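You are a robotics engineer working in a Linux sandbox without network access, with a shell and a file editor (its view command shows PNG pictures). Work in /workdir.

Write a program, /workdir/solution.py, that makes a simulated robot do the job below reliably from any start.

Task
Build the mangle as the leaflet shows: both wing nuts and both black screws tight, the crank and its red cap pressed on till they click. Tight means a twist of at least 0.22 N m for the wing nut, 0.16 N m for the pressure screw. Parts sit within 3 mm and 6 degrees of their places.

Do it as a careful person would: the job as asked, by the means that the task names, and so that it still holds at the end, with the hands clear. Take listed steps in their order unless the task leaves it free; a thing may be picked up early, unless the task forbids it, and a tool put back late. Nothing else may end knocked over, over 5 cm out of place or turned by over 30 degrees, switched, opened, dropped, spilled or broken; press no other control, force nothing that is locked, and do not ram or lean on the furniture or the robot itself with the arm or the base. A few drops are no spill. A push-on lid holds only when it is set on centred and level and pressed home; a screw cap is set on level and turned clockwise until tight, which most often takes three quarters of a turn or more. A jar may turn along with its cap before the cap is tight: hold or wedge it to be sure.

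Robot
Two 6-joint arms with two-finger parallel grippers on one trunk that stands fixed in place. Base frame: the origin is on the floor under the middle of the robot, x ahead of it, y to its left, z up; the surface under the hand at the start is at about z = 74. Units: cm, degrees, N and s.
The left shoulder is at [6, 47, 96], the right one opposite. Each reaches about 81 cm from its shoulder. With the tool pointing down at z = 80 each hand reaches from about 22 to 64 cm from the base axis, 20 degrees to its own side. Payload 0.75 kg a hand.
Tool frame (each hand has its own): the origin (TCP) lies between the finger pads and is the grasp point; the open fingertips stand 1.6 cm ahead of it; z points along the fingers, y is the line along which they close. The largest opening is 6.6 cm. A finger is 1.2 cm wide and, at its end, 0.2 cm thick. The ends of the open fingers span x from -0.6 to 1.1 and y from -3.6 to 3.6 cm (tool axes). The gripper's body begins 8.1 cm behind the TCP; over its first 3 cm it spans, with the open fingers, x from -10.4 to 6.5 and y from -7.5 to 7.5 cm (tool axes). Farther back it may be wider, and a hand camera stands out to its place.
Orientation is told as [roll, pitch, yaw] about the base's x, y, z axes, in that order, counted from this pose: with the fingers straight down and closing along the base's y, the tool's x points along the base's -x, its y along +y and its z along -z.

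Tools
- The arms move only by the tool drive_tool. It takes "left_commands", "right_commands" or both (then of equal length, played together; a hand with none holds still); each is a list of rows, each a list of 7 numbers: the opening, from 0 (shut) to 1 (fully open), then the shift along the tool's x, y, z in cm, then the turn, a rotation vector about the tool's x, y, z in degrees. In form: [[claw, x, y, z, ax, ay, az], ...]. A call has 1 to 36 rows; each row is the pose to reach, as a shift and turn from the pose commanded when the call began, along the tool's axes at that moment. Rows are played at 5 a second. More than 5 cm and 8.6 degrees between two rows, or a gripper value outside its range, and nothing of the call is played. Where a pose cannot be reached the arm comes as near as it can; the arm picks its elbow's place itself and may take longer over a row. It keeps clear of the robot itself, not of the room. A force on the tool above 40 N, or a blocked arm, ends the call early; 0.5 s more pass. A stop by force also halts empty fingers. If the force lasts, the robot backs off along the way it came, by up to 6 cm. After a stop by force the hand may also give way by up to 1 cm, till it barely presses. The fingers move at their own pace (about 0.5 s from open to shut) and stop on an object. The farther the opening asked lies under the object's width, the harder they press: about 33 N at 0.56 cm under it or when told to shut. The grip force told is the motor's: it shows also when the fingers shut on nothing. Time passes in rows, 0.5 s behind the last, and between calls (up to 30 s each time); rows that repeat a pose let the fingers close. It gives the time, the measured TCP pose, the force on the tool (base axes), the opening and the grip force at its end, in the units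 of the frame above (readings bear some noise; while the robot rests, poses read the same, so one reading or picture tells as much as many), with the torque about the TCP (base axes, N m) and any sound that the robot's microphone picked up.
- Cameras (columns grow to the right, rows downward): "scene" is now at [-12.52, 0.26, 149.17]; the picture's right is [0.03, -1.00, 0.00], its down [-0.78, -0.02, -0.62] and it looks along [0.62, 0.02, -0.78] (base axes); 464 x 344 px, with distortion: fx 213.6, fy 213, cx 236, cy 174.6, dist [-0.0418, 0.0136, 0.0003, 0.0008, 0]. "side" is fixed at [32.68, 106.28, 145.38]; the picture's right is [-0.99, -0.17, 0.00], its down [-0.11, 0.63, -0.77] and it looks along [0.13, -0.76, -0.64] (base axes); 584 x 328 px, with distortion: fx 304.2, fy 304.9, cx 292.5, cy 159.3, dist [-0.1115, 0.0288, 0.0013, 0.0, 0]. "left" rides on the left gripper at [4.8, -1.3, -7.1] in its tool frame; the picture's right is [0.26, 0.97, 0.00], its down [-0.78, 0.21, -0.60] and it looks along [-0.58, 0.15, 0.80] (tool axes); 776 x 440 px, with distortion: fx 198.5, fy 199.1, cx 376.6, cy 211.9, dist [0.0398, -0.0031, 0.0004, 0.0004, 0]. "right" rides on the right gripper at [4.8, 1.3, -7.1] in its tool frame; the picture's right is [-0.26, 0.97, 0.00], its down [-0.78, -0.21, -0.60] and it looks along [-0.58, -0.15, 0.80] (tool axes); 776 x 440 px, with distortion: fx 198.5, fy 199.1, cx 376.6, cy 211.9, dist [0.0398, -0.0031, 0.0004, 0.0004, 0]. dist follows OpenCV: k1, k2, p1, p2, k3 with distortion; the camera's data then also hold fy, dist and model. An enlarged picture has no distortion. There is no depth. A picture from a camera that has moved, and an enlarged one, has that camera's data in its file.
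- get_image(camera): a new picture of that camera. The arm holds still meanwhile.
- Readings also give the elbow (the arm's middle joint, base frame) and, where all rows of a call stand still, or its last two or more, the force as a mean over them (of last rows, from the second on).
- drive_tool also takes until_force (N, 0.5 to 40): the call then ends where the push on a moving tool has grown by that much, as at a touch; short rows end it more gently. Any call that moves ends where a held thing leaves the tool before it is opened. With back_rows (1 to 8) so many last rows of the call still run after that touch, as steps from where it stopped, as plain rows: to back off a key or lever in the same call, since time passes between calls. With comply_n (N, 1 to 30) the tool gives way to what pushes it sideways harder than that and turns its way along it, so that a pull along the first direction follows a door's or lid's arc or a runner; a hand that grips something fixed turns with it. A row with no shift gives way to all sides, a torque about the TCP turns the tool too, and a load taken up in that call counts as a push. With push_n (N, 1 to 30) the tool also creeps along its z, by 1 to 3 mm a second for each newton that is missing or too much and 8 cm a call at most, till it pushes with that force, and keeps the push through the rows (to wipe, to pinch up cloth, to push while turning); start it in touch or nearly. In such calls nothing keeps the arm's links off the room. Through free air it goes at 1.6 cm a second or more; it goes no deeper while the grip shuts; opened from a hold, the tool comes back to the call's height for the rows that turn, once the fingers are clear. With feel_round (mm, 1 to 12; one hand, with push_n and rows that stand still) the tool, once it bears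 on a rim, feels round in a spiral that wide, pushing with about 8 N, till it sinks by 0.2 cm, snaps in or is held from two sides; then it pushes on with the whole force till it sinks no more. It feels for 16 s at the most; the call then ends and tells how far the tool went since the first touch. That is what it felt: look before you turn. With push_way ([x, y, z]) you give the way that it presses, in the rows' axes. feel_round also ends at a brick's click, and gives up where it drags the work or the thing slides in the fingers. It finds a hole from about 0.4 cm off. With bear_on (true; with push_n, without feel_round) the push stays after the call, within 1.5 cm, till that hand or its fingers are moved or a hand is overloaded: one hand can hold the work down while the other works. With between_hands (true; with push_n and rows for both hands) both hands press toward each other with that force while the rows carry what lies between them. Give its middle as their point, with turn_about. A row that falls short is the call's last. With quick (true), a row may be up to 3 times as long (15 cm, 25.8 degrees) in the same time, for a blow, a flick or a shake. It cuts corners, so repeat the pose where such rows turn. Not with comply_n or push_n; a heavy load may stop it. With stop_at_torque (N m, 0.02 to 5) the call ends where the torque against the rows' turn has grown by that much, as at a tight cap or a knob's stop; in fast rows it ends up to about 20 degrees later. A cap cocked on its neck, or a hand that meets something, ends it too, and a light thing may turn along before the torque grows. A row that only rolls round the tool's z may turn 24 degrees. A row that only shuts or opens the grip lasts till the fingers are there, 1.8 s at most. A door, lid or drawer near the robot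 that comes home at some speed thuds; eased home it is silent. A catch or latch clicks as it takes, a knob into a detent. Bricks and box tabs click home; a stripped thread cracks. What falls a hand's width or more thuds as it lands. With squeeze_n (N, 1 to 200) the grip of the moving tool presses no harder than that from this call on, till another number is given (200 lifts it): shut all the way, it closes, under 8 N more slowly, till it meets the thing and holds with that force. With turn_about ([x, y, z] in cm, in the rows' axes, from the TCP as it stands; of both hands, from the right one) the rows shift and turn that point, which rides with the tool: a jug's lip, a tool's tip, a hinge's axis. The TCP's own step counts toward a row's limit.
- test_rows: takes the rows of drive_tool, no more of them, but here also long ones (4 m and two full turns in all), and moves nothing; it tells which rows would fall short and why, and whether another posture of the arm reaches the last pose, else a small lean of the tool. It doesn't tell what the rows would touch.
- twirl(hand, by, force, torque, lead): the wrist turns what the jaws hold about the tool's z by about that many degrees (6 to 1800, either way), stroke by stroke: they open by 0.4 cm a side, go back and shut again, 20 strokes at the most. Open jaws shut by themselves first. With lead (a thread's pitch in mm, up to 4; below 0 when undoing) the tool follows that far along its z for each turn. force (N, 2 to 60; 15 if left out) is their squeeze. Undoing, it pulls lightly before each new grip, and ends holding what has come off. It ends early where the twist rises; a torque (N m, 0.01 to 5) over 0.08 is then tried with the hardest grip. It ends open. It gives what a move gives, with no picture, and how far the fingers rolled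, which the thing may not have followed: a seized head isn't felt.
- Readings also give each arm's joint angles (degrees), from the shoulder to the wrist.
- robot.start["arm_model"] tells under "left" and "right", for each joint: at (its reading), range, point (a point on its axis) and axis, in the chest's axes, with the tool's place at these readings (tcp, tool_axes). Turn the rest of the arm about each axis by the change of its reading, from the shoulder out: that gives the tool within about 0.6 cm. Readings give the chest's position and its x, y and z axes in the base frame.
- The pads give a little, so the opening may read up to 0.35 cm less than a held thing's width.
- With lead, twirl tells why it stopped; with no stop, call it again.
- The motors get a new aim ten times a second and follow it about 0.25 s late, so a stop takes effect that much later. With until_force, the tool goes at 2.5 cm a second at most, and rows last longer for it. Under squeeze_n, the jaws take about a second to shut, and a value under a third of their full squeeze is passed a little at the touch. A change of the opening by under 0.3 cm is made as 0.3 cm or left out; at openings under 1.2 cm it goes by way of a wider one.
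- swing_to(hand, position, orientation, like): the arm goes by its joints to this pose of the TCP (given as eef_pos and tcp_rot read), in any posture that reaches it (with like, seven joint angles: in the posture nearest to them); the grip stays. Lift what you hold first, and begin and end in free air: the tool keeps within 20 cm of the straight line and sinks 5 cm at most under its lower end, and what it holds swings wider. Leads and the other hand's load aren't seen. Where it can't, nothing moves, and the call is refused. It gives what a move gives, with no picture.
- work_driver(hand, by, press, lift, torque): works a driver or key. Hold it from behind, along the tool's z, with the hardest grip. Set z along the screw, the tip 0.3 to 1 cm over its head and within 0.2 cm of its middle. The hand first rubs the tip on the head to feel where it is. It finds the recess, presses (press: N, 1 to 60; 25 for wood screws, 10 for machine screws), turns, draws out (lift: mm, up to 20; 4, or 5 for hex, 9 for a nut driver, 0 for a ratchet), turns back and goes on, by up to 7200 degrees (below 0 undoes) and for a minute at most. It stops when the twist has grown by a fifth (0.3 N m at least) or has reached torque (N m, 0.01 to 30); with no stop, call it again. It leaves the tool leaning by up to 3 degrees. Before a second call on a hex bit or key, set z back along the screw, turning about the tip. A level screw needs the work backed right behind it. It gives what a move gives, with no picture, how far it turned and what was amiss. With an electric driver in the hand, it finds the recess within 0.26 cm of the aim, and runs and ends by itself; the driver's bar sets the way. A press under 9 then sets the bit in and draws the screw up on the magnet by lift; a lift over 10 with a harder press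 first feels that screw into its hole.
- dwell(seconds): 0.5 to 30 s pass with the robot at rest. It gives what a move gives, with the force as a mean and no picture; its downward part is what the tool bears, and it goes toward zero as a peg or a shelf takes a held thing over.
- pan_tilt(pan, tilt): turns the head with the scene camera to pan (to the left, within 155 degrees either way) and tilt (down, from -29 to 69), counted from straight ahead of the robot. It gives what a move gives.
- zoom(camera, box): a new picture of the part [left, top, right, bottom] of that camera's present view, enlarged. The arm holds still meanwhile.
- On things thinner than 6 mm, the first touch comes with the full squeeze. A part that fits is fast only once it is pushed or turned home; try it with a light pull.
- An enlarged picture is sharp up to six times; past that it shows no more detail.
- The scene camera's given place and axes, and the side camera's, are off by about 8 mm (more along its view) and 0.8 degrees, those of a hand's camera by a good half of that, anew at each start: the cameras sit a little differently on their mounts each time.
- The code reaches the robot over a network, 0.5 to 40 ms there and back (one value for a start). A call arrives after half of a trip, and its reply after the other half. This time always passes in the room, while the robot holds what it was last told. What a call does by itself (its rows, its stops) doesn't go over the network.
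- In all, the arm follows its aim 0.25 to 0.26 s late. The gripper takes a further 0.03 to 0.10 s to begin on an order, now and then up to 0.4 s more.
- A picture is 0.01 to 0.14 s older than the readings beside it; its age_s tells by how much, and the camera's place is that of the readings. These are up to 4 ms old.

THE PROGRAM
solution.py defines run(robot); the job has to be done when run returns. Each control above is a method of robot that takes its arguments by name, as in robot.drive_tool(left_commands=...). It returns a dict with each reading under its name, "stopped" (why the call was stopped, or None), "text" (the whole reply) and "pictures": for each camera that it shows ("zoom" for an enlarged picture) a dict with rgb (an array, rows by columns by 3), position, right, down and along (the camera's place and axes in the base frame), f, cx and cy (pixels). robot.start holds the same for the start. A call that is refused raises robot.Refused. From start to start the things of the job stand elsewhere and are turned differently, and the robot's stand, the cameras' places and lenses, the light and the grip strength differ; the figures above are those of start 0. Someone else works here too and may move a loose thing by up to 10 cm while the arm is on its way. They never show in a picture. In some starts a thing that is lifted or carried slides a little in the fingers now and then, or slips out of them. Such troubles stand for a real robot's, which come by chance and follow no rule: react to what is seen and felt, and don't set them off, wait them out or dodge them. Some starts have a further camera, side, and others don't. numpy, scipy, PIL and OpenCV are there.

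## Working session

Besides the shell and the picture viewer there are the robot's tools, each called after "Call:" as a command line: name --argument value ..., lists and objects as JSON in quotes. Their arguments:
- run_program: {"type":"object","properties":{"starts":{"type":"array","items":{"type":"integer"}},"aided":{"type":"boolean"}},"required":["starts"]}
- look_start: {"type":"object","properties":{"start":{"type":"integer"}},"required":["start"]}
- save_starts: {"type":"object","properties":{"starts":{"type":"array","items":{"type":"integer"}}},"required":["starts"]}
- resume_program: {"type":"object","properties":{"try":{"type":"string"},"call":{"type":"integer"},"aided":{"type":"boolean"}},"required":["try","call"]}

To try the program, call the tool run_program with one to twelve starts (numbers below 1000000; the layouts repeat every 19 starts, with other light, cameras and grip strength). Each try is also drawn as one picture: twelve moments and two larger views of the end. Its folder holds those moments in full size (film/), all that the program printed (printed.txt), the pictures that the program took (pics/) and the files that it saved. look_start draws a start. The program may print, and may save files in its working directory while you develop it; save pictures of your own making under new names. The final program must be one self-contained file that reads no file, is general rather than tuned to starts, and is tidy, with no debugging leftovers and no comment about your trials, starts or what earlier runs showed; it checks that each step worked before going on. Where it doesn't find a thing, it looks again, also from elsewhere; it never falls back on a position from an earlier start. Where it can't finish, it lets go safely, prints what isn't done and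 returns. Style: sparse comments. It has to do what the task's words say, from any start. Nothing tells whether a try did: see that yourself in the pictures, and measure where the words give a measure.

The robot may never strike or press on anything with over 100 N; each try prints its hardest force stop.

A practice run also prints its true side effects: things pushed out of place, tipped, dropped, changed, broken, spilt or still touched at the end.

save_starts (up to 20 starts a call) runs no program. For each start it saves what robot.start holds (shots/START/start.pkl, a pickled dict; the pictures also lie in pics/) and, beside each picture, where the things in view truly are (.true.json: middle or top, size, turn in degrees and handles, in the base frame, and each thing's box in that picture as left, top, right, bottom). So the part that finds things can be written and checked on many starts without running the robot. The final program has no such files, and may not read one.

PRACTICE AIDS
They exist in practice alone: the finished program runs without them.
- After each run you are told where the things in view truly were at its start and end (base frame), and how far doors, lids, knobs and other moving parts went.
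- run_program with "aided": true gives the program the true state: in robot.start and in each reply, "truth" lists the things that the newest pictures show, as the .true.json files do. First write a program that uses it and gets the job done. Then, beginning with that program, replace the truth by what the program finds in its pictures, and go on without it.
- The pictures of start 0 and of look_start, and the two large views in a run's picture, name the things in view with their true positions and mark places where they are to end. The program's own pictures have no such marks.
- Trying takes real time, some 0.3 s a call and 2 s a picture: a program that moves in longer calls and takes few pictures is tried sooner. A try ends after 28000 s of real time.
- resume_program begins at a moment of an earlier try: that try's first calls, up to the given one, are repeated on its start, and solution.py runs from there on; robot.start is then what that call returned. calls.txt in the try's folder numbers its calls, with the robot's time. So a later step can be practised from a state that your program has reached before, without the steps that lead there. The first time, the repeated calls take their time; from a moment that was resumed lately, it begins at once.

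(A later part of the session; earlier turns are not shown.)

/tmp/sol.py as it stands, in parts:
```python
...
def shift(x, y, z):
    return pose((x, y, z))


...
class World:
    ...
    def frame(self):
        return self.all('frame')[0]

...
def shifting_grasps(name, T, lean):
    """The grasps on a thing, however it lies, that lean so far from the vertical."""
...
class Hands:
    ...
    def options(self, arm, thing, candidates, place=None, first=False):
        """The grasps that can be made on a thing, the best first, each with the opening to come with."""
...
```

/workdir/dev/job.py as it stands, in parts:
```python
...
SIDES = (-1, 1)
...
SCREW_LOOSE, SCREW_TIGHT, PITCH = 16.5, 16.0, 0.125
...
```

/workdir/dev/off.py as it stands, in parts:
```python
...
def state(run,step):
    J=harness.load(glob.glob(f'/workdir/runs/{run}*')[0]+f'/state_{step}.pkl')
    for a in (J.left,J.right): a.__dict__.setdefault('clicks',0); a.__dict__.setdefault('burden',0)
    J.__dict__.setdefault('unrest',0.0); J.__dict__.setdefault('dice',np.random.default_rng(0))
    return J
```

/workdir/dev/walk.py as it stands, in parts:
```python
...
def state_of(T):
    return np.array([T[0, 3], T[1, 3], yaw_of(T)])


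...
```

```bash
cd /workdir/dev; cat walk.py
```

```text
from hands import *

# ---------------------------------------------------------------- bringing the frame within reach

BRACKET_LOAD = 13.0
FOOT = np.array([(x, k * 7.7) for x in np.linspace(-12.2, 12.2, 15) for k in (1, -1)]
                + [(k * 12.2, y) for y in np.linspace(-6, 6, 8) for k in (1, -1)])
HORNS = np.array([(-WALL_X, -7.0), (WALL_X, -7.0)])
# along the wall, height, lean and merit of the grasps for towing: on a bracket, or else on the post above it
TOW_HOLDS = [(-7.0, 6.4, lean, lean / 20) for lean in (25, 35, 45, 55, 65)] + [(-3.0, 12.4, lean, -1.5) for lean in (0, 15)]
LEFT_WRISTS = np.array([(k * WALL_X, 0, 45.9) for k in (1, -1)] + [(k * WALL_X, k * STUD_Y, 43.6) for k in (1, -1)]
                       + [(0, 12.0, 30.4)])
RIGHT_WRISTS = np.array([(33.0, 0, 13.4), (39.0, 0, 13.4)])
DRIVE_Z = 6.4


def state_of(T):
    return np.array([T[0, 3], T[1, 3], yaw_of(T)])


def stand(state):
    return flat(state[0], state[1], TABLE, state[2])


def placed(states, points):
    """Points of the frame in the base frame, for many states (x, y, yaw) of it."""
    a = np.radians(states[..., 2:])
    x, y = points[..., 0], points[..., 1]
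    return np.stack([states[..., :1] + np.cos(a) * x - np.sin(a) * y, states[..., 1:2] + np.sin(a) * x + np.cos(a) * y], -1)


def towed(states, horns, swings, slides, steps=6):
    """The states that the frame passes while a lifted bracket is swung round the far corner and drawn away from it."""
    s = np.arange(1, steps + 1)[:, None] / steps
    pivots = placed(states, -horns[:, None])
    turned = np.concatenate([pivots + 0 * s, states[:, None, 2:] + swings[:, None, None] * s], 2)
    middles = horns[:, None] * (1 + slides[:, None, None] * s / np.linalg.norm(HORNS[0]))
    return np.concatenate([placed(turned, middles[:, :, None])[:, :, 0], turned[..., 2:]], 2)


def reserve(arm, states, wrists):
    """How much reach an arm has left at the worst of some places for its wrist."""
    across = np.linalg.norm(placed(states, wrists) - arm.chain.base[:2], axis=-1)
    return arm.chain.upper + arm.chain.fore - np.hypot(across, TABLE + wrists[:, 2] - arm.chain.base[2]).max(-1)


def shaft_grasp(x, lean=20):
    """The tool's pose, in the frame's axes, with its pads round the drive shaft."""
    return upright(x, 0, DRIVE_Z, 180, 90 - lean) @ shift(-PAD_X, 0, -1.0)


class Walker(Hands):
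    def reach_left(self, states):
        return np.minimum(reserve(self.left, states, LEFT_WRISTS), reserve(self.right, states, RIGHT_WRISTS))

    def elbow_room(self, skip=()):
        """A function that gives the frame's clearance in each of its states."""
        cloud = self.world.cloud(self.world.parts_of(self.world.frame) + list(skip))
        low, high = self.free_map(cloud[cloud[:, 2] < TABLE + 1.7]), self.free_map(cloud)
        return lambda states: np.minimum(low(placed(states, FOOT)).min(-1), high(placed(states, FOOT * (0.92, 0.83))).min(-1))

    def small_things(self):
        return [t for t in self.world.things if t.mark and t.name in HOLDS and t.kind.size < 6]

    def corridor(self, goal):
        """Points on the stretch of table that the frame sweeps on its way."""
        here = state_of(self.world.frame.T)
        inner = np.mgrid[-12.2:12.3:1.22, -7.7:7.8:1.1].reshape(2, -1).T
        points = placed(here + np.linspace(0, 1, 8)[:, None] * (goal - here), inner).reshape(-1, 2)
        return np.c_[points, np.full(len(points), TABLE)]

    def hindrances(self, state, margin=0.0):
        """The small things to be moved before the frame goes here; None if the job could not be done here."""
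        frame, F = self.world.frame, stand(state)
        qs = [self.right.solve(F @ shaft_grasp(x)) for x in (13, 19)]
        if any(q is None or abs(q[4]) < 15 for q in qs):
            return None
        kept, swept = frame.mark, cKDTree(self.corridor(state)[:, :2])
        frame.lay(shift(0, margin, 0) @ F)
        rollers = all(self.options(self.left, t, grasps(t.name), first=True)
                      for t in self.world.things if t.mark and 'roller' in t.name)
        frame.lay(F)
        near = [(swept.query(apply(t.T, t.kind.cloud)[:, :2])[0].min(), t) for t in self.small_things() if rollers]
        found = [t for d, t in near if d < 1.0 or d < 9 and not self.can_shift(t)]
        frame.mark = kept
        return found if rollers and all(self.can_shift(t) for t in found) else None

    def choose_stand(self, inertia=1.0):
        """The state to bring the frame to, which may be its present one, and the things to move first."""
        here, small = state_of(self.world.frame.T), self.small_things()
        states = np.mgrid[28:60:1.0, here[1] - 16:here[1] + 17:1.0, -135:-64:5].reshape(3, -1).T
        states = np.vstack([here, states[self.reach_left(states) > 0.8]])
        reach, room = self.reach_left(states), self.elbow_room(small)(states)
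        walls = placed(states, np.array([(WALL_X, y) for y in (-4, 0, 4)]))
        crowd = sum(np.linalg.norm(walls - t.T[:2, 3], axis=2).min(1) < 8.5 for t in small)
        effort = np.linalg.norm((states - here) * (0.6, 1, 0.2), axis=1)
        lever = np.abs(((placed(states, EY[None])[:, 0] - states[:, :2]) * (states[:, :2] - self.right.chain.base[:2])).sum(1))
        value = (1.2 * np.minimum(reach, 3) + 0.8 * np.minimum(room, 2.5) - 0.1 * effort - 0.25 * crowd
                 - inertia * (effort > 0) - 0.3 * np.maximum(lever - 32, 0))
        value[(room < np.where(effort > 0, 1.0, 0.2)) | (reach < 0.7)] = -np.inf
        for _ in range(80):
            state = states[value.argmax()]
            if np.isinf(value.max()):
                break
            found = self.hindrances(state, 0.0 if (state == here).all() else 1.0)
            if found is not None:
                return state, found
            value[np.abs((states - state) * (1, 1, 0.2)).sum(1) < 1.5 * (value.argmax() > 0) + 1e-6] = -np.inf
        raise Trouble('no place for the frame within reach')

    def horn_reach(self, states, horns):
        """How much reach the left arm has left for taking a bracket, at the best lean that keeps it off the deck."""
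        leans = np.radians([25, 38, 50, 62])
        spots = placed(states[:, :, None], (horns[:, None] - np.outer(np.sin(leans), (0, 20)))[:, None, :, None])[..., 0, :]
        across = np.linalg.norm(spots - self.left.chain.base[:2], axis=-1)
        spare = self.left.chain.upper + self.left.chain.fore - np.hypot(across, 24 * np.cos(leans) - 14)
        return np.where(spots[..., 0] > DECK[0, 0] + 1.5, spare, -9).min(1).max(-1)

    def plan_tows(self, goal, slack):
        """First pulls of the best ways to a goal: the bracket to take and the frame's poses on the way.
        The arm is too weak across its reach to slide the frame there."""
        here, base = state_of(self.world.frame.T), self.left.chain.base[:2]
        clearance = self.elbow_room()
        need = min(clearance(here), clearance(goal), 1.3) - 0.1
        moves = np.array([(k, j * swing, slide) for k in (0, 1) for swing in (1.5, 4, 7, 10, 14, 19, 25, 32) for j in (1, -1)
                          for slide in (-3, -1.5, 0, 1.5, 3, 5, 8)])
        states, firsts, spent, ends = here[None], np.array([-1]), np.zeros(1), {}
        for depth in range(8):
            i, j = (a.ravel() for a in np.mgrid[:len(states), :len(moves)])
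            horns = HORNS[moves[j, 0].astype(int)]
            paths = towed(states[i], horns, *moves[j, 1:].T)
            off = np.linalg.norm((paths[:, -1] - goal) * (1, 1, 0.25), axis=1)
            way, at = placed(paths[:, 2], horns[:, None])[:, 0] - paths[:, 2, :2], paths[:, 2, :2] - base
            lever = np.abs(way[:, 0] * at[:, 1] - way[:, 1] * at[:, 0]) / np.linalg.norm(HORNS[0])
            cost = spent[i] + 0.7 + 0.01 * np.abs(moves[j, 1]) + np.abs(moves[j, 2]) * (0.05 + 50 * (lever > 33))
            k = np.argsort(off + cost)[:6000]
            room = clearance(paths[k]).min(1)
            reach = self.horn_reach(np.stack([states[i[k]], paths[k, -1]], 1), horns[k])
            keep = (room >= need) & (reach > slack) & (cost[k] < 50)
            k, room = k[keep], room[keep]
            if not len(k):
                break
            cost[k] += 0.5 * np.maximum(2.5 - room, 0)
            first = np.where(firsts[i] < 0, j, firsts[i])
            for n in k[:600]:
                ends[first[n]] = min(ends.get(first[n], 1e9), 2 * off[n] + cost[n])
            k = k[np.sort(np.unique(np.round(paths[k, -1] * (0.8, 0.8, 0.3)), axis=0, return_index=True)[1])][:160]
            states, firsts, spent = paths[k, -1], first[k], cost[k]
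        for j in sorted(ends, key=ends.get):
            horn = HORNS[int(moves[j, 0])]
            yield horn, [stand(s) for s in towed(here[None], horn[None], *moves[j, 1:, None])[0]]

    def horn_grasp(self, horn, path):
        frame, arm = self.world.frame, self.left
        cloud = self.world.cloud(self.world.parts_of(frame))
        own = apply(frame.T, frame.kind.cloud)
        best = (-1e9, None)
        for (y, z, lean, merit), k in product(TOW_HOLDS, (1, -1)):
            G = upright(horn[0], y, z, 90 * k, lean * k) @ shift(-PAD_X, 0, -0.4)
            values = [self.rate(arm, frame.T @ G, np.vstack([cloud, own]), 3.6)]
            values += [self.rate(arm, F @ G, cloud, 3.6) for F in (path[len(path) // 2], path[-1])]
            lead = pose(1.5 * unit(((path[-1] - frame.T) @ G)[:3, 3]) + EZ) @ path[-1] @ G
            values.append(None if arm.room(lead, DECK, 0)[0] < 0.5 or arm.spare(lead) < 0.5 else 99)
            if None not in values and min(values) + merit > best[0]:
                best = (min(values) + merit, G)
        return best[1]

    def tow(self, G, path):
        """Draws the frame over the table by one of its brackets, taking some of its weight."""
        frame, arm = self.world.frame, self.left
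        self.use(arm)
        planned = frame.T
        arm.travel(backed(frame.T @ G, 6), 3.6)
        self.locate(arm)
        if gap(planned, frame.T)[0] > 1.5:
            return
        path = [frame.T @ inv(planned) @ F for F in path]
        arm.line(frame.T @ G)
        arm.settle(frame.T @ G, 0.15, tries=2)
        arm.grip(0, 60)
        self.log(f'tow {"LR"[int(G[0, 3] > 0)]} {angle(G[:3, 2], -EZ):.0f} to {state_of(path[-1])}')  #DBG
        path = list(takewhile(lambda F: arm.reaches(raised(F @ G, 1.2)), path))
        if 0.9 < arm.opening < 1.8 and path:
            start, end = arm.T, raised(path[-1] @ G, 0.4)
            with suppress(Bump, Barred, Lost):
                for arm.burden in (0.5 * BRACKET_LOAD, BRACKET_LOAD, 1.25 * BRACKET_LOAD):
                    arm.line(raised(start, 0.4), learn=False)
                    self.log(f'lifted {arm.burden} {(arm.T - start)[:3, 3]} {gap(arm.T, start)[1]:.1f} f {arm.force}')  #DBG
                    if (arm.T - start)[2, 3] > 0.3:
                        break
                arm.trace([raised(F @ G, 0.4) for F in path], False)
                for _ in range(3):
                    short = (end - arm.T)[:3, 3]
                    self.log(f'towed {short} f {arm.force} {arm.opening}')  #DBG
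                    if np.linalg.norm(short) < 0.6 or np.linalg.norm(arm.force[:2]) > 22:
                        break
                    arm.send([pose(short * s * min(1.1, 2.0 / np.linalg.norm(short))) @ arm.command for s in (0.5, 1)])
            arm.burden = 0.0
            arm.line(raised(arm.T, (start - arm.T)[2, 3]), 0.3, False)
            self.log(f'relaxed {(end - arm.T)[:3, 3]} f {arm.force} {arm.opening}')  #DBG
            reached = min([frame.T] + path, key=lambda F: gap(F @ G, arm.T)[0])
            frame.lay(pose((arm.T - reached @ G)[:3, 3] * (1, 1, 0)) @ reached)
        arm.grip(3.6)
        arm.line(backed(arm.T, 6))
        guess = frame.T  #DBG
        horn = shift(*G[:3, 3])
        self.locate(arm, [frame.T @ horn @ turn(0, 0, a) @ inv(horn) for a in (-12, -8, -4, 4, 8, 12)])
        self.log(f'frame {state_of(frame.T)} off the guess {untwist(inv(guess) @ frame.T)[[0, 1, 5]]}')  #DBG

    def park(self, thing, goal):
        """Moves a thing to the left, out of the way of the frame and of the hands that will work on it."""
        around = apply(stand(goal), np.mgrid[-19:26:1.0, -17:14:1.0, :1].reshape(3, -1).T)
        avoid = np.vstack([self.corridor(goal), around])
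        self.shift_thing(thing, lambda: self.free_places(thing, avoid, 0.06),
                         lambda place: self.options(self.left, thing, grasps(thing.name), place, True))

    def walk_frame(self):
        """Walks the frame, bracket by bracket, to where the hands can work on all of it."""
        frame, slack = self.world.frame, 1.2
        for count in range(20):
            here = state_of(frame.T)
            goal, hindrances = self.choose_stand(1.0 + 0.15 * count)
            self.log(f'walk {here} reach {self.reach_left(here):.1f} goal {goal} {self.reach_left(goal):.1f}')  #DBG
            for thing in hindrances:
                self.park(thing, goal)
            if (goal == here).all():
                return
            tows = ((n, self.horn_grasp(horn, path), path) for n, (horn, path) in enumerate(self.plan_tows(goal, slack)))
            n, G, path = next((tow for tow in tows if tow[1] is not None), (0, None, None))
            slack = min(slack + 0.5, 3.0) if n else slack
            if G is None:
                break
            try:
                self.tow(G, path)
            except (Bump, Barred):
                self.back_off()
            except Lost:
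                self.regain(frame)
        raise Trouble('the frame could not be brought within reach')
```

```bash
cd /workdir/dev; cat off.py; cat an.py | head -50; ./lg 069_start14 | tail -40 | cut -c1-220; ls ../runs/069_start14/*.pkl
```

```text
# offline helpers: load a saved state with a robot that does nothing
from job import *
import harness,glob
Job.log=lambda self,text,*a,**k: print(text)
def state(run,step):
    J=harness.load(glob.glob(f'/workdir/runs/{run}*')[0]+f'/state_{step}.pkl')
    for a in (J.left,J.right): a.__dict__.setdefault('clicks',0); a.__dict__.setdefault('burden',0)
    J.__dict__.setdefault('unrest',0.0); J.__dict__.setdefault('dice',np.random.default_rng(0))
    return J
# an.py RUNPREFIX... : one line for each part, with all that is unusual
import sys,glob,re
import numpy as np
def vec(s): return np.array([float(x) for x in s.split()])
for pre in sys.argv[1:]:
  for d in sorted(glob.glob(f'/workdir/runs/{pre}*')):
    print('=====',d.split('/')[-1]); out=''
    for l in open(d+'/log.txt'):
        m=re.match(r'\[(\d+) (\d+)s\] +(.*)',l)
        if not m:
            if 'INJECTED' in l: out+=' {INJ}'
            elif 'left the' in l: out+=' {SLIP}'
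            elif 'snap' in l: out+=' snap'
            elif 'stopped=' in l: out+=' {'+re.sub(r'drive_tool|stopped=None|heard=None| +',' ',l.strip())[:70]+'}'
            elif 'Trouble:' in l or 'Error' in l: out+='\n'+l.strip()
            continue
        n,t,x=m.groups(); tag=(re.findall(r'<\d+>',x) or [''])[0]; V=[vec(v) for v in re.findall(r'\[([-\d. e]+)\]',x)]; num=re.findall(r'(?<![\d.\[-])\d\.\d\d(?![\d\]])',re.sub(r'\[.*?\]','',x))
        w=x.split()[0]
        if w in('fetch','shift','carry'):
            x=re.sub(r' lean 0| height 0.0| bearing| lean','',x).replace(' height ',' h'); x=re.sub(r' to \[.*\] ?\S*','',x)
            out+=f'\n{n} '+x.replace('fetch ','')
        elif w=='spot':
            if 'weak' not in x and max(map(float,num))<0.5: out+=f' spot{num}{tag}'.replace("'",'')
        elif w=='take':
            if np.abs(V[0][:3]).max()>0.3: out+=f' miss{V[0][:3]}'
        elif w=='holds':
            s=[float(a) for a in num]; v=V[1] if s[1]>s[0]+0.025 else V[0]
            if max(s)<0.4 or np.abs(v[:3]).max()>0.2 or np.abs(v[3:]).max()>2.5: out+=f' holds{max(s)}{v[[0,2,4]]}{tag}'
        elif w=='locate':
            if 'failed' in x or float(num[0])<0.4 or np.abs(V[0][:3]).max()>0.25: out+=' '+re.sub(r' fix.*','',x)+(str(V[0][:3]) if V else '')+tag
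        elif w=='rubbed': out+=f' rub{V[0][2]}'
        elif w=='seated': out+=f' S{num[0]}/{num[1] if len(num)>1 else x.split()[-1]}{last if float(num[0])<0.45 or len(num)<2 or float(num[1])>0.45 else ""}'
        elif w=='inspect': last=tag
        elif w=='walk': out+=f'\n{n} '+re.sub(r' +',' ',x) if 'walk' not in out[-120:] else ' w'+re.search(r'reach (\S+)',x)[1]
        elif w=='button': out+=f' B{x.split()[1]}:{x.split()[5]}'+(f'({num[0]})' if float(num[0])<0.45 else '')
        elif w=='caged': out+=' cage'
        elif w=='turns': out+=' '+x[:11]
        elif w=='push': out+=f' p{x.split()[1]}'
        elif w=='shaft': out+=f' shaft{num[0]}{V[0][1:]}'
        elif w=='===':
            if x.split()[2] in('prepare','put_pan','walk_frame','put_red','put_buttons','put_bar','put_nuts','put_screws','put_boards','put_cap'): out+=f' ={x.split()[2]}@{x.split()[-1]}'
        elif w in('recover','search','back','note'): out+=' |'+re.sub(r' +',' ',x)[:70]
    print(re.sub(r'\[ +','[',re.sub(r' +',' ',out)).strip())
[816 1169s] step 52.1 0.29 f [1.4 -1. 0.7] o 1.44
[817 1170s] step 54.7 0.28 f [0.5 -1.2 1. ] o 1.44
[818 1171s] step 57.3 0.34 f [0.8 -3. -0.2] o 1.47
[818 1171s] turns 6.13 True
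[821 1174s] stack frame [46.9, 29.7, 83.8] -128.0 | drip pan 0.00 0.00 2.60 t0 | drive roller 1.20 -0.08 6.40 t90 | pressure rolle -0.12 0.16 10.30 t90 | top bar 0.00 0.0
[821 1174s] === saved put_nuts at call 821
[821 1174s] carry by left lean 35 to [-10.5 0. 16.5]
[824 1179s] spot weak 0.00
[824 1179s] spot screw 0.00 edges 0.47 <146>
[832 1187s] take screw left miss [0.33 -0.18 0.11 0.32 0.52 -0.45] opening 3.07 settle [0.34, 0.16, 0.17, 0.35]
[835 1192s] locate 0.65 n 222 fix [0.09 0.07 -0.17 0.05 -0.19 -0.08] <147>
[836 1192s] holds screw 0.30 [-0.01 0.01 -0. -0.26 0.06 0.19] 0.47 [0.02 -0.02 -0.12 -1.65 -2.9 1.33] <148>
[838 1193s] locate 0.60 n 290 fix [0.01 0.04 -0.01 0.05 0.03 -0.07] <149>
[839 1193s] holds screw 0.51 [0.01 -0.01 -0.01 -0.06 0.08 0.03] 0.52 [0.03 -0.01 -0.04 -0.18 -0.08 -0.05] <150>
[843 1197s] settle [0.17, 0.1, 0.16, 0.21, 0.14]
[844 1198s] feed -0.30 [0.03 -0.03 -0.54] 0.2 f [-0.31 0.4 1.5 ]
[845 1199s] feed -0.94 [0.07 -0.03 -1.07] 0.4 f [0.83 0.39 1. ]
[846 1200s] lower -0.10 [0.06 -0.13 0.16] f [-6.9 1.9 9.1]
[850 1202s] locate 0.60 n 263 fix [-0.02 -0.01 0.01 0.11 0.03 0.07] <151>
[851 1202s] inspect screw 0.56 n 286 off [-0.01 0.06 -0. ] [1.42 0.8 -0.53] of [0.56 0.55 0.49] <152>
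[851 1202s] stack frame [46.9, 29.7, 83.8] -128.0 | drip pan 0.00 0.00 2.60 t0 | drive roller 1.20 -0.08 6.40 t90 | pressure rolle -0.12 0.16 10.30 t90 | top bar 0.00 0.0
[851 1202s] seated screw 0.56 off 0.08
[853 1207s] locate 0.44 n 833 fix [-0.21 0.03 0.08 0.14 -0.13 -0.21] <153>
[858 1215s] stroke 239 m 0.04 f [1.6 -0.2 3.4] o 3.07 [0.05 0.21 -0.29]
[863 1225s] stroke 479 m 0.05 f [-1.5 1.2 0.7] o 3.07 [0.01 0.12 -0.13]
[867 1235s] stroke 718 m 0.06 f [-1.7 1.3 0.3] o 3.07 [0.08 0.22 -0.11]
[871 1244s] stroke 957 m 0.06 f [-0.8 1.5 0.6] o 3.07 [0.06 0.18 -0.09]
[875 1254s] stroke 1196 m 0.08 f [-1.2 0.5 0.1] o 3.1 [0.02 0.14 -0.11]
[881 1266s] step 235.9 0.21 f [-1.7 0. -1. ] o 3.04
[882 1267s] step 238.7 0.21 f [-0.3 -0.8 0.1] o 3.04
[883 1268s] step 241.2 0.23 f [-0.7 -0.4 -1.1] o 3.04
[883 1268s] turns 3.99 True
[886 1270s] stack frame [46.9, 29.7, 83.8] -128.0 | drip pan 0.00 0.00 2.60 t0 | drive roller 1.20 -0.08 6.40 t90 | pressure rolle -0.12 0.16 10.30 t90 | top bar 0.00 0.0
 File "solution.py", line 10, in run
 job.py", line 494, in put_screws
 job.py", line 488, in stand_screw
 hands.py", line 469, in persist
 job.py", line 475, in action
 job.py", line 466, in plan_carry
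world.Trouble: no way to bring the screw to the bar
../runs/069_start14/state_prepare.pkl
../runs/069_start14/state_put_bar.pkl
../runs/069_start14/state_put_brass.pkl
../runs/069_start14/state_put_buttons.pkl
../runs/069_start14/state_put_nuts.pkl
../runs/069_start14/state_put_pan.pkl
../runs/069_start14/state_put_red.pkl
../runs/069_start14/state_put_rollers.pkl
../runs/069_start14/state_put_springs.pkl
../runs/069_start14/state_survey.pkl
../runs/069_start14/state_walk_frame.pkl
```

```bash
cd /workdir/dev; cat arm.py
```

```text
from world import *

# ---------------------------------------------------------------- an arm

OPEN = 6.6
STIFFNESS = np.array([1.3, 8.0, 3.3, 1.1, 1.15, 0.3])  # N m for each degree


def upright(x, y, z, yaw=0.0, lean=0.0):
    """A tool pose with the fingers down, leaning back over the camera's side."""
    return pose((x, y, z), rot((0, 0, yaw)) @ rot((0, -lean, 0)) @ DOWN)


def raised(T, height, up=EZ):
    return pose(height * up) @ T


class Arm:
    """Moves one arm to true poses: it allows for the errors of its joints and for their sag and friction."""
    sigmas = np.array([0.4, 0.4, 0.5, 1.5, 2.0, 1.7, 0.8, 0.8, 0.8, 0.3, 0.3, 0.3])

    def __init__(self, robot, side, world):
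        self.robot, self.side, self.world = robot, side, world
        self.chain = Chain(robot.start, side)
        self.errors, self.doubt = np.zeros(12), np.diag(self.sigmas ** 2)
        self.fix = np.eye(4)
        self.bias, self.drift, self.stiction = np.zeros(6), np.zeros(6), np.ones(6)
        self.clicks, self.burden = 0, 0.0
        self.read(robot.start)
        self.command, self.adrift = self.chain.forward(self.q), True
        self.claw, self.trail = 1.0, self.command
        self.lens = View(robot.start['pictures'][side])
        self.told_mount = inv(read_pose(robot.start, side)) @ self.lens.told
        self.mount, self.tint = self.told_mount, None

    def read(self, reply):
        self.reply = reply
        self.q = np.array(reply[self.side + '_joint angles'])[[0, 1, 3, 4, 5, 6]]
        exact = self.chain.inverse(read_pose(reply, self.side), self.q)
        if exact is not None and np.abs(exact - self.q).max() < 8:
            self.q = exact
        self.opening = reply[self.side + '_opening']
        self.clicks += any(word in str(reply.get('heard')) for word in ('snap', 'click'))
        self.force = np.array(reply[self.side + '_ft_force'])
        self.moment = np.array(reply[self.side + '_moment'])
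        return reply

    # kinematics

    def footing(self):
        return pose(self.chain.base) @ twist(self.errors[6:]) @ pose(-self.chain.base)

    def forward(self, q):
        return self.footing() @ self.chain.forward(q + self.errors[:6])

    def rates(self, q):
        q = q + self.errors[:6]
        T = self.chain.forward(q)
        return np.c_[carry(pose(R=T[:3, :3].T)) @ self.chain.jacobian(q), carry(inv(T) @ pose(self.chain.base))]

    @property
    def T(self):
        return self.fix @ self.forward(self.q)

    def solve(self, T, near=None, slack=0.6, fixed=False):
        T = inv(self.fix @ self.footing() if fixed else self.footing()) @ T
        q = self.chain.inverse(T, None if near is None else near + self.errors[:6], slack)
        return None if q is None else q - self.errors[:6]

    def reaches(self, T):
        return self.solve(T, self.q, 0.3, True) is not None

    def spare(self, T):
        """How much farther the wrist could reach."""
        return self.chain.upper + self.chain.fore - np.linalg.norm(apply(T, (0, 0, -self.chain.hand)) - self.chain.base)

    # clearance

    def load(self):
        return [(t.kind, inv(self.T) @ t.T) for t in self.world.things if t.carried_by(self)]

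    def room(self, T, cloud, opening, load=()):
        """The clearance of the gripper's body, of the fingers and of the load at a tool pose."""
        near = cloud[((cloud - apply(T, (0, 0, -4))) ** 2).sum(1) < 24 ** 2]
        local = apply(inv(T), np.vstack([near, T[:3, 3] + 40]))
        corners = apply(T, np.vstack([BODY.vertices, (0, 0, TIP)]))
        body = min(BODY.distance(local).min(), corners[:-1, 2].min() - TABLE, (corners - DECK[2])[:, ::2].max(1).min())
        beside = np.c_[local[:, 0], np.abs(local[:, 1]) - opening / 2, local[:, 2]]
        beside = beside[(np.abs(beside - (0, 1, -3.5)) < (7, 6, 9.5)).all(1)]
        tips = FINGERS[0].distance(beside).min() if len(beside) else 4.0
        ends = np.vstack([FINGERS[0].solids[0] + (0, opening / 2, 0), FINGERS[1].solids[0] - (0, opening / 2, 0)])
        tips = min(tips, apply(T, ends)[:, 2].min() - TABLE + 0.4)
        held = 9.0
        for kind, seat in load:
            p = apply(inv(seat), local)
            held = min(held, apply(T @ seat, kind.cloud)[:, 2].min() - TABLE,
                       *(np.maximum(low - p, p - high).max(1).min() for low, high in kind.boxes))
        return np.array([body, tips, held])

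    def between(self, a, b, step=4.0, swing=7.0):
        n = max(1, math.ceil(np.abs(b - a).max() / swing))
        while True:
            qs = [a + (b - a) * i / n for i in range(n + 1)]
            poses = [self.chain.forward(q) for q in qs]
            worst = max(max(d / step, w / swing) for d, w in map(gap, poses, poses[1:]))
            if worst <= 1:
                return qs[1:]
            n = math.ceil(n * worst)

    def hoisted(self, q, height, draw=0.0):
        """Joint angles with the wrist raised to a height and drawn in as far as that needs."""
        T = self.chain.forward(q)
        w = apply(T, (0, 0, -self.chain.hand)) - self.chain.base
        z = max(w[2], height - self.chain.base[2])
        r = math.hypot(*w[:2])
        scale = max(min(r - draw, math.sqrt(max(59.5 ** 2 - z * z, 400))), min(r, 20)) / r
        return self.chain.inverse(pose(w * (scale, scale, 0) + (0, 0, z) - w) @ T, q)

    def reared(self, q, height):
        """Joint angles with the tool straight above where it was, and leaning toward the shoulder as far as that needs."""
        T = self.chain.forward(q)
        T = raised(T, max(height - apply(T, (0, 0, -self.chain.hand))[2], 0))
        axis = unit(np.cross(T[:3, 3] - self.chain.base, EZ))
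        poses = (pose(T[:3, 3], rot(lean * axis) @ T[:3, :3]) for lean in range(0, 40, 3))
        return next((self.chain.inverse(P, q) for P in poses if self.spare(P) > 1.0), None)

    def route(self, goal, opening):
        cloud, load = self.world.cloud(arm=self), self.load()

        def room(q):
            return self.room(self.forward(q), cloud, opening, load)

        ends = [(self.forward(q)[:3, 3], room(q)) for q in (self.q, goal)]

        def free(q, growth):
            p = self.forward(q)[:3, 3]
            need = np.min([np.minimum(r - 0.2 + growth * np.linalg.norm(p - at), 0.8 + 8 * growth) for at, r in ends], axis=0)
            return (room(q) >= need).all()

        lifts = (self.hoisted, self.reared, lambda q, z: self.hoisted(q, z, 6))
        tries = [[]] + [[lift(self.q, z), lift(goal, z)] for lift in lifts for z in range(102, 140, 4)]
        plain = sum(all(q is not None for q in stops) for stops in tries)
        rng = np.random.default_rng(0)
        for _ in range(60):
            tries.append([self.hoisted(q + rng.normal(0, [6, 0, 0, 0, 8, 10]), rng.uniform(104, 135), rng.uniform(0, 18))
                          for q in (self.q, goal)])
        tries = [stops for stops in tries if all(q is not None for q in stops)]
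        for growth, count in ((0.15, plain), (0.06, plain), (0.1, None), (0.02, None)):
            for stops in tries[:count]:
                path = [q for a, b in zip([self.q] + stops, stops + [goal]) if np.abs(a - b).max() > 0.05
                        for q in self.between(a, b)] or [goal]
                halves = [(a + b) / 2 for a, b in zip([self.q] + path, path)]
                if all(free(q, growth) for q in path[:-1] + halves):
                    return path
        raise Barred(f'no free way for the {self.side} arm')

    # motion

    def band(self, q):
        """The middle and the half width of the range in which a joint may rest off its command."""
        points, axes, T = self.chain.frames(q)
        weight = 2.5 * (points[2] - points[1]) + 1.5 * (points[3] - points[2]) + 10 * T[:3, 2]
        g = np.cross(weight, -EZ) @ axes[1] / 30
        hand = np.cross(T[:3, 2], -EZ) @ axes.T
        middle = np.array([0, 0.08 + 0.3 * g, 0.7, 0.4 * hand[3], 0.4 * hand[4], -0.05])
        half = np.array([0.22, 0.33 + 0.125 * abs(g), 0.63, 0.2, 0.25, 0.42])
        sag = self.burden * np.cross(axes, T[:3, 3] - points)[:, 2] / 100 / STIFFNESS
        return middle + self.bias + self.drift - sag, half * self.stiction

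    def send(self, poses, claws=None, **options):
        """Plays commanded poses; after a stop, the command is taken to be where the arm has got to."""
        claws = [self.claw] * len(poses) if claws is None else claws
        rows, last = [], self.command
        for T, claw in zip(poses, claws):
            d, w = gap(last, T)
            rolls = d < 1e-3 and angle(last[:3, 2], T[:3, 2]) < 0.01
            n = max(1, math.ceil(max(d / 4.9, w / (23.5 if rolls else 8.5))))
            rows += [(claw, blend(last, T, (i + 1) / n)) for i in range(n)]
            last = T
        for i in range(0, len(rows), 36):
            part, back = rows[i:i + 36], inv(self.command)
            steps = [[float(v) for v in (claw, *untwist(back @ T))] for claw, T in part]
            reply = self.read(self.robot.drive_tool(**{self.side + '_commands': steps}, **options))
            self.claw, self.trail = part[-1][0], self.T
            if reply['stopped']:
                line = [blend(a, b, s) for a, b in zip([self.command] + [T for _, T in part], [T for _, T in part])
                        for s in np.linspace(0, 1, 9)]
                here = self.chain.forward(self.q - self.band(self.q)[0])
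                self.command, self.adrift = min(line, key=lambda T: np.dot(gap(T, here), (1, 0.1))), True
                if 'now the measured one' in reply['stopped']:
                    self.command = read_pose(reply, self.side)
                if 'left the tool' in reply['stopped']:
                    self.trail = part[max(np.argmin([gap(T, here)[0] for _, T in part]) - 3, 0)][1]
                    raise Lost
                if 'passed its limit' in reply['stopped'] or 'blocked' in reply['stopped']:
                    raise Bump
                return reply
            self.command = part[-1][1]
            if 'out of reach' in reply['text']:
                self.command, self.adrift = self.chain.forward(self.q - self.band(self.q)[0]), True
                self.resync()
                raise Bump
        return reply

    def follow(self, path, learn=True, **options):
        """Takes the joints along a path, each led by as much as it lags."""
        aim = self.chain.inverse(self.command, self.q)
        lag = self.q - aim if aim is not None else self.band(self.q)[0]
        length = gap(self.chain.forward(self.q), self.chain.forward(path[-1]))[0] + 0.1 * np.abs(path[-1] - self.q).max()
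        self.drift *= math.exp(-length / 4)
        poses, way, last = [], np.zeros(6), self.q
        for q in path:
            middle, half = self.band(q)
            moves = np.abs(q - last) > 0.04
            way = np.where(moves, np.sign(q - last), way)
            lag = np.where(way != 0, middle - way * half, np.clip(lag, middle - 1.3 * half, middle + 1.3 * half))
            last = np.where(moves, q, last)
            poses.append(self.chain.forward(q - lag))
        reply = self.send(poses, **options)
        if learn and not reply['stopped']:
            miss = np.clip(np.where(way != 0, self.q - path[-1], 0), -0.8, 0.8)
            self.drift += 0.8 * miss
            if length > 3:
                self.bias += 0.1 * miss
                self.stiction = np.clip(self.stiction - 0.06 * way * miss / half * self.stiction, 0.4, 2.0)
        return reply

    def resync(self):
        """Tells the robot the command afresh."""
        q = self.chain.inverse(self.command, self.q)
        if q is not None:
            self.swing(q)

    def swing(self, q):
        T = self.chain.forward(q)
        angles = Rotation.from_matrix(T[:3, :3] @ DOWN).as_euler('xyz', degrees=True)
        try:
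            self.read(self.robot.swing_to(hand=self.side, position=T[:3, 3].tolist(), orientation=angles.tolist(),
                                          like=np.insert(q, 2, 0).tolist()))
            self.command, self.adrift = T, False
        except self.robot.Refused:
            pass

    def travel(self, T, opening=None, slack=0.6):
        """Goes to a pose by a free way."""
        goal = self.solve(T, slack=slack)
        if goal is None:
            raise Barred(f'out of the {self.side} arm\'s reach')
        path = self.route(goal, max(self.opening, opening or 0))
        self.fix = np.eye(4)
        if opening is not None:
            self.claw = opening / OPEN
        before = path[-2] if len(path) > 1 else self.q
        if self.follow(path[:-1] + [0.3 * before + 0.7 * goal, goal])['stopped']:
            raise Bump
        if self.adrift:
            self.resync()

    def line(self, T, step=2.0, learn=True, **options):
        """Goes straight to a pose."""
        start = self.T
        d, w = gap(start, T)
        n = max(1, math.ceil(max(d / step, w / 6)))
        return self.trace([blend(start, T, (i + 1) / n) for i in range(n)], learn, **options)

    def trace(self, poses, learn=True, **options):
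        path = [self.q]
        for T in poses:
            path.append(self.solve(T, path[-1], 0.15, True))
            if path[-1] is None:
                raise Barred(f'out of the {self.side} arm\'s reach')
        return self.follow(path[1:], learn, **options)

    def relax(self, share=1.0, **options):
        """Brings the command toward where the arm is, so that it neither presses nor creeps on."""
        self.send([blend(self.command, self.chain.forward(self.q - self.band(self.q)[0]), share)], **options)

    def push(self, T, way, force):
        """Leads the joints past a pose, at which the tool is held up, by as much as gives a force."""
        q = self.solve(T, self.q, 0.0, True)
        if q is None:
            raise Barred(f'out of the {self.side} arm\'s reach')
        J, (middle, half) = self.chain.jacobian(q), self.band(q)
        lead = np.degrees(force * way @ J[:3]) / 100 / STIFFNESS
        lead += half * np.tanh(2 * np.linalg.solve(J, np.r_[way, 0, 0, 0])) * min(force / 4, 1)
        most = 6.8 / np.linalg.norm(J[:3, 0])
        lead[0] = np.clip(lead[0], -most, most)
        goal = self.chain.forward(q - middle + lead)
        return self.send([blend(self.command, goal, s) for s in (0.35, 0.7, 1, 1, 1)])

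    def miss(self, T, points, up=EZ):
        """How far points of the tool are off a pose; the way along which it is to go counts less."""
        off = apply(T, points) - apply(self.T, points)
        return np.linalg.norm(off - 0.55 * np.outer(off @ up, up), axis=-1).max()

    def settle(self, T, tolerance=0.07, points=((0, 0, TIP),), tries=5, up=EZ):
        """Creeps to a pose until the given points of the tool are within a tolerance."""
        self.misses = []  #DBG
        for n in range(tries):
            self.misses.append(round(float(self.miss(T, points, up)), 2))  #DBG
            if self.miss(T, points, up) < tolerance * (1 + 0.25 * n) and gap(self.T, T)[1] < 1.0:
                return
            self.line(T)
        self.misses.append(round(float(self.miss(T, points, up)), 2))  #DBG

    def rub(self, T, a, b, turns=3):
        """Rubs round a pose in a widening spiral with the half axes a and b."""
        s = np.arange(1, 8 * turns + 1) / 8
        steps = (0.25 + 0.75 * s / turns)[:, None] * (np.outer(np.cos(2 * np.pi * s), a) + np.outer(np.sin(2 * np.pi * s), b))
        return self.trace([P for P in (pose(step) @ T for step in (*steps, -0.3 * a, 0 * a)) if self.reaches(P)], False)

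    def roll(self, degrees, **options):
        """Turns the last joint alone, clockwise as seen from behind the hand."""
        return self.send([self.command @ turn(0, 0, degrees * s) for s in (0.5, 1)], **options)

    def grip(self, opening, squeeze=None):
        self.claw = min(opening / OPEN, 1.0)
        return self.send([self.command], **({} if squeeze is None else {'squeeze_n': squeeze}))

    # the hand's camera

    def look(self, point=None, half=0.0):
        """A picture from the hand, enlarged round a point if that gains anything."""
        window = None
        if point is not None:
            p = apply(inv(self.T @ self.mount), point)
            ball = p + half * np.array([unit(np.cross(p, (math.cos(a), math.sin(a), 0))) for a in np.arange(8) * np.pi / 4])
            uv, size = self.lens.project(ball), np.array([self.lens.w, self.lens.h])
            zoom = min(5.0, *size / np.ptp(uv, axis=0))
            if zoom > 1.3 and p[2] > 1:
                low = np.clip((uv.min(0) + uv.max(0) - size / zoom) / 2, 0, size - size / zoom)
                window = [int(v) for v in (*low, *(low + size / zoom))]
        if window is None:
            picture = self.robot.get_image(camera=self.side)['pictures'][self.side]
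        else:
            picture = self.robot.zoom(camera=self.side, box=window)['pictures']['zoom']
        view = View(picture, self.tint)
        q = self.chain.inverse(view.told @ inv(self.told_mount), self.q)
        self.creep = None if q is None else q - self.q  #DBG
        if q is not None and 0.03 < np.abs(q - self.q).max() < 3:
            self.q = q
        return Sight(view, self, self.q, self.mount, fingers(inv(self.mount), self.opening))
```

```bash
cd /workdir/dev; cat > t48.py <<'E'
from off import *
import sys
np.set_printoptions(precision=1,suppress=True,linewidth=200)
for run,st in (('069_start14','put_nuts'),('065_start11','put_nuts'),('065_start12','put_nuts'),('065_start15','put_nuts'),('065_start17','put_nuts'),('062_start7','put_nuts'),('062_start9','put_nuts')):
    J=state(run,st); W=J.world
    print(run,'frame',state_of(W.frame.T),'block',state_of(W.all('block')[0].T))
    cloud=W.cloud(W.all('screw'))
    for s in W.all('screw'):
        print('  screw',s.T[:3,3],[ (a.side,[l for l in LEANS+(54,62) if J.options(a,s,shifting_grasps('screw',s.T,l))]) for a in (J.left,J.right)])
    for k in SIDES:
        H=W.frame.T@shift(k*WALL_X,0,SCREW_LOOSE)
        print('  hole',H[:3,3],[ (a.side,[l for l in LEANS+(54,62) if J.options(a,s,shifting_grasps('screw',H,l),H)]) for a in (J.left,J.right)])
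E
python t48.py
```

```text
069_start14 frame [  47.7   29.8 -127.6] block [ 48.7 -12.4 109.4]
  screw [47.6 -9.5 74.6] [('left', [35, 45, -35, -45, 54, 62]), ('right', [0, 12, 24, 35, 45, -12, -24, -35, -45, 54, 62])]
  screw [ 49.7 -15.3  74.6] [('left', []), ('right', [0, 12, 24, 35, 45, -12, -24, -35, -45, 54, 62])]
  hole [54.1 38.1 90.5] [('left', [0, 12, 24, 35, 45, -12, -24, -35, -45, 54, 62]), ('right', [])]
  hole [41.3 21.5 90.5] [('left', [0, 12, 24, 35, 45, -12, -24, -35, -45, 54, 62]), ('right', [])]
065_start11 frame [ 36.6  34.9 -96. ] block [42.  -5.4 69.3]
  screw [43.1 -2.6 74.6] [('left', [12, 24, 35, 45, -24, -35, -45, 54, 62]), ('right', [0, 12, 24, 35, 45, -12, -24, -35, -45, 54, 62])]
  screw [40.9 -8.3 74.6] [('left', [24, 35, 45, -24, -35, -45, 54, 62]), ('right', [0, 12, 24, 35, 45, -12, -24, -35, -45, 54, 62])]
  hole [37.8 45.3 90.5] [('left', [0, 12, 24, 35, 45, -12, -24, -35, -45, 54, 62]), ('right', [])]
  hole [35.5 24.4 90.5] [('left', [0, 12, 24, 35, 45, -12, -24, -35, -45, 54, 62]), ('right', [])]
065_start12 frame [  36.8   11.5 -105.6] block [ 47.9 -27.4  73. ]
  screw [ 48.8 -24.5  74.6] [('left', []), ('right', [0, 12, 24, 35, 45, -12, -24, -35, -45, 54, 62])]
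  screw [ 47.  -30.3  74.6] [('left', []), ('right', [0, 12, 24, 35, 45, -12, -24, -35, -45, 54, 62])]
  hole [39.6 21.6 90.5] [('left', [0, 12, 24, 35, 45, -12, -24, -35, -45, 54, 62]), ('right', [62])]
  hole [33.9  1.4 90.5] [('left', [0, 12, 24, 35, 45, -12, -24, -35, -45, 54, 62]), ('right', [12, 24, 35, 45, -12, -24, -35, -45, 54, 62])]
065_start15 frame [ 43.   28.9 -95.8] block [ 45.9 -10.9  76.4]
  screw [46.6 -7.9 74.6] [('left', [35, 45, -35, -45, 54, 62]), ('right', [0, 12, 24, 35, 45, -12, -24, -35, -45, 54, 62])]
  screw [ 45.2 -13.8  74.6] [('left', [45, -45, 54, 62]), ('right', [0, 12, 24, 35, 45, -12, -24, -35, -45, 54, 62])]
  hole [44.1 39.3 90.5] [('left', [0, 12, 24, 35, 45, -12, -24, -35, -45, 54, 62]), ('right', [])]
  hole [42.  18.4 90.5] [('left', [0, 12, 24, 35, 45, -12, -24, -35, -45, 54, 62]), ('right', [62])]
065_start17 frame [ 36.9  32.2 -98.8] block [43.1 -8.2 85.8]
  screw [43.3 -5.2 74.6] [('left', [24, 35, 45, -24, -35, -45, 54, 62]), ('right', [0, 12, 24, 35, 45, -12, -24, -35, -45, 54, 62])]
  screw [ 42.9 -11.3  74.6] [('left', [35, 45, -35, -45, 54, 62]), ('right', [0, 12, 24, 35, 45, -12, -24, -35, -45, 54, 62])]
  hole [38.5 42.6 90.5] [('left', [0, 12, 24, 35, 45, -12, -24, -35, -45, 54, 62]), ('right', [])]
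  hole [35.3 21.8 90.5] [('left', [0, 12, 24, 35, 45, -12, -24, -35, -45, 54, 62]), ('right', [62])]
062_start7 frame [  37.4   13.3 -104.9] block [ 47.2 -26.1  70.9]
  screw [ 48.2 -23.2  74.6] [('left', []), ('right', [0, 12, 24, 35, 45, -12, -24, -35, -45, 54, 62])]
  screw [ 46.2 -29.   74.6] [('left', []), ('right', [0, 12, 24, 35, 45, -12, -24, -35, -45, 54, 62])]
  hole [40.1 23.5 90.5] [('left', [0, 12, 24, 35, 45, -12, -24, -35, -45, 54, 62]), ('right', [])]
  hole [34.7  3.2 90.5] [('left', [0, 12, 24, 35, 45, -12, -24, -35, -45, 54, 62]), ('right', [12, 24, 35, 45, -12, -24, -35, -45, 54, 62])]
062_start9 frame [ 44.5  31.7 -99.4] block [46.2 -2.8 85.8]
  screw [46.5  0.2 74.6] [('left', [12, 24, 35, 45, -12, -24, -35, -45, 54]), ('right', [12, 24, 35, 45, -12, -24, -35, -45, 54, 62])]
  screw [46.  -5.8 74.6] [('left', [24, 35, 45, -24, -35, -45, 54, 62]), ('right', [0, 12, 24, 35, 45, -12, -24, -35, -45, 54, 62])]
  hole [46.2 42.  90.5] [('left', [0, 12, 24, 35, 45, -12, -24, -35, -45, 54, 62]), ('right', [])]
  hole [42.8 21.3 90.5] [('left', [0, 12, 24, 35, 45, -12, -24, -35, -45, 54, 62]), ('right', [])]
```

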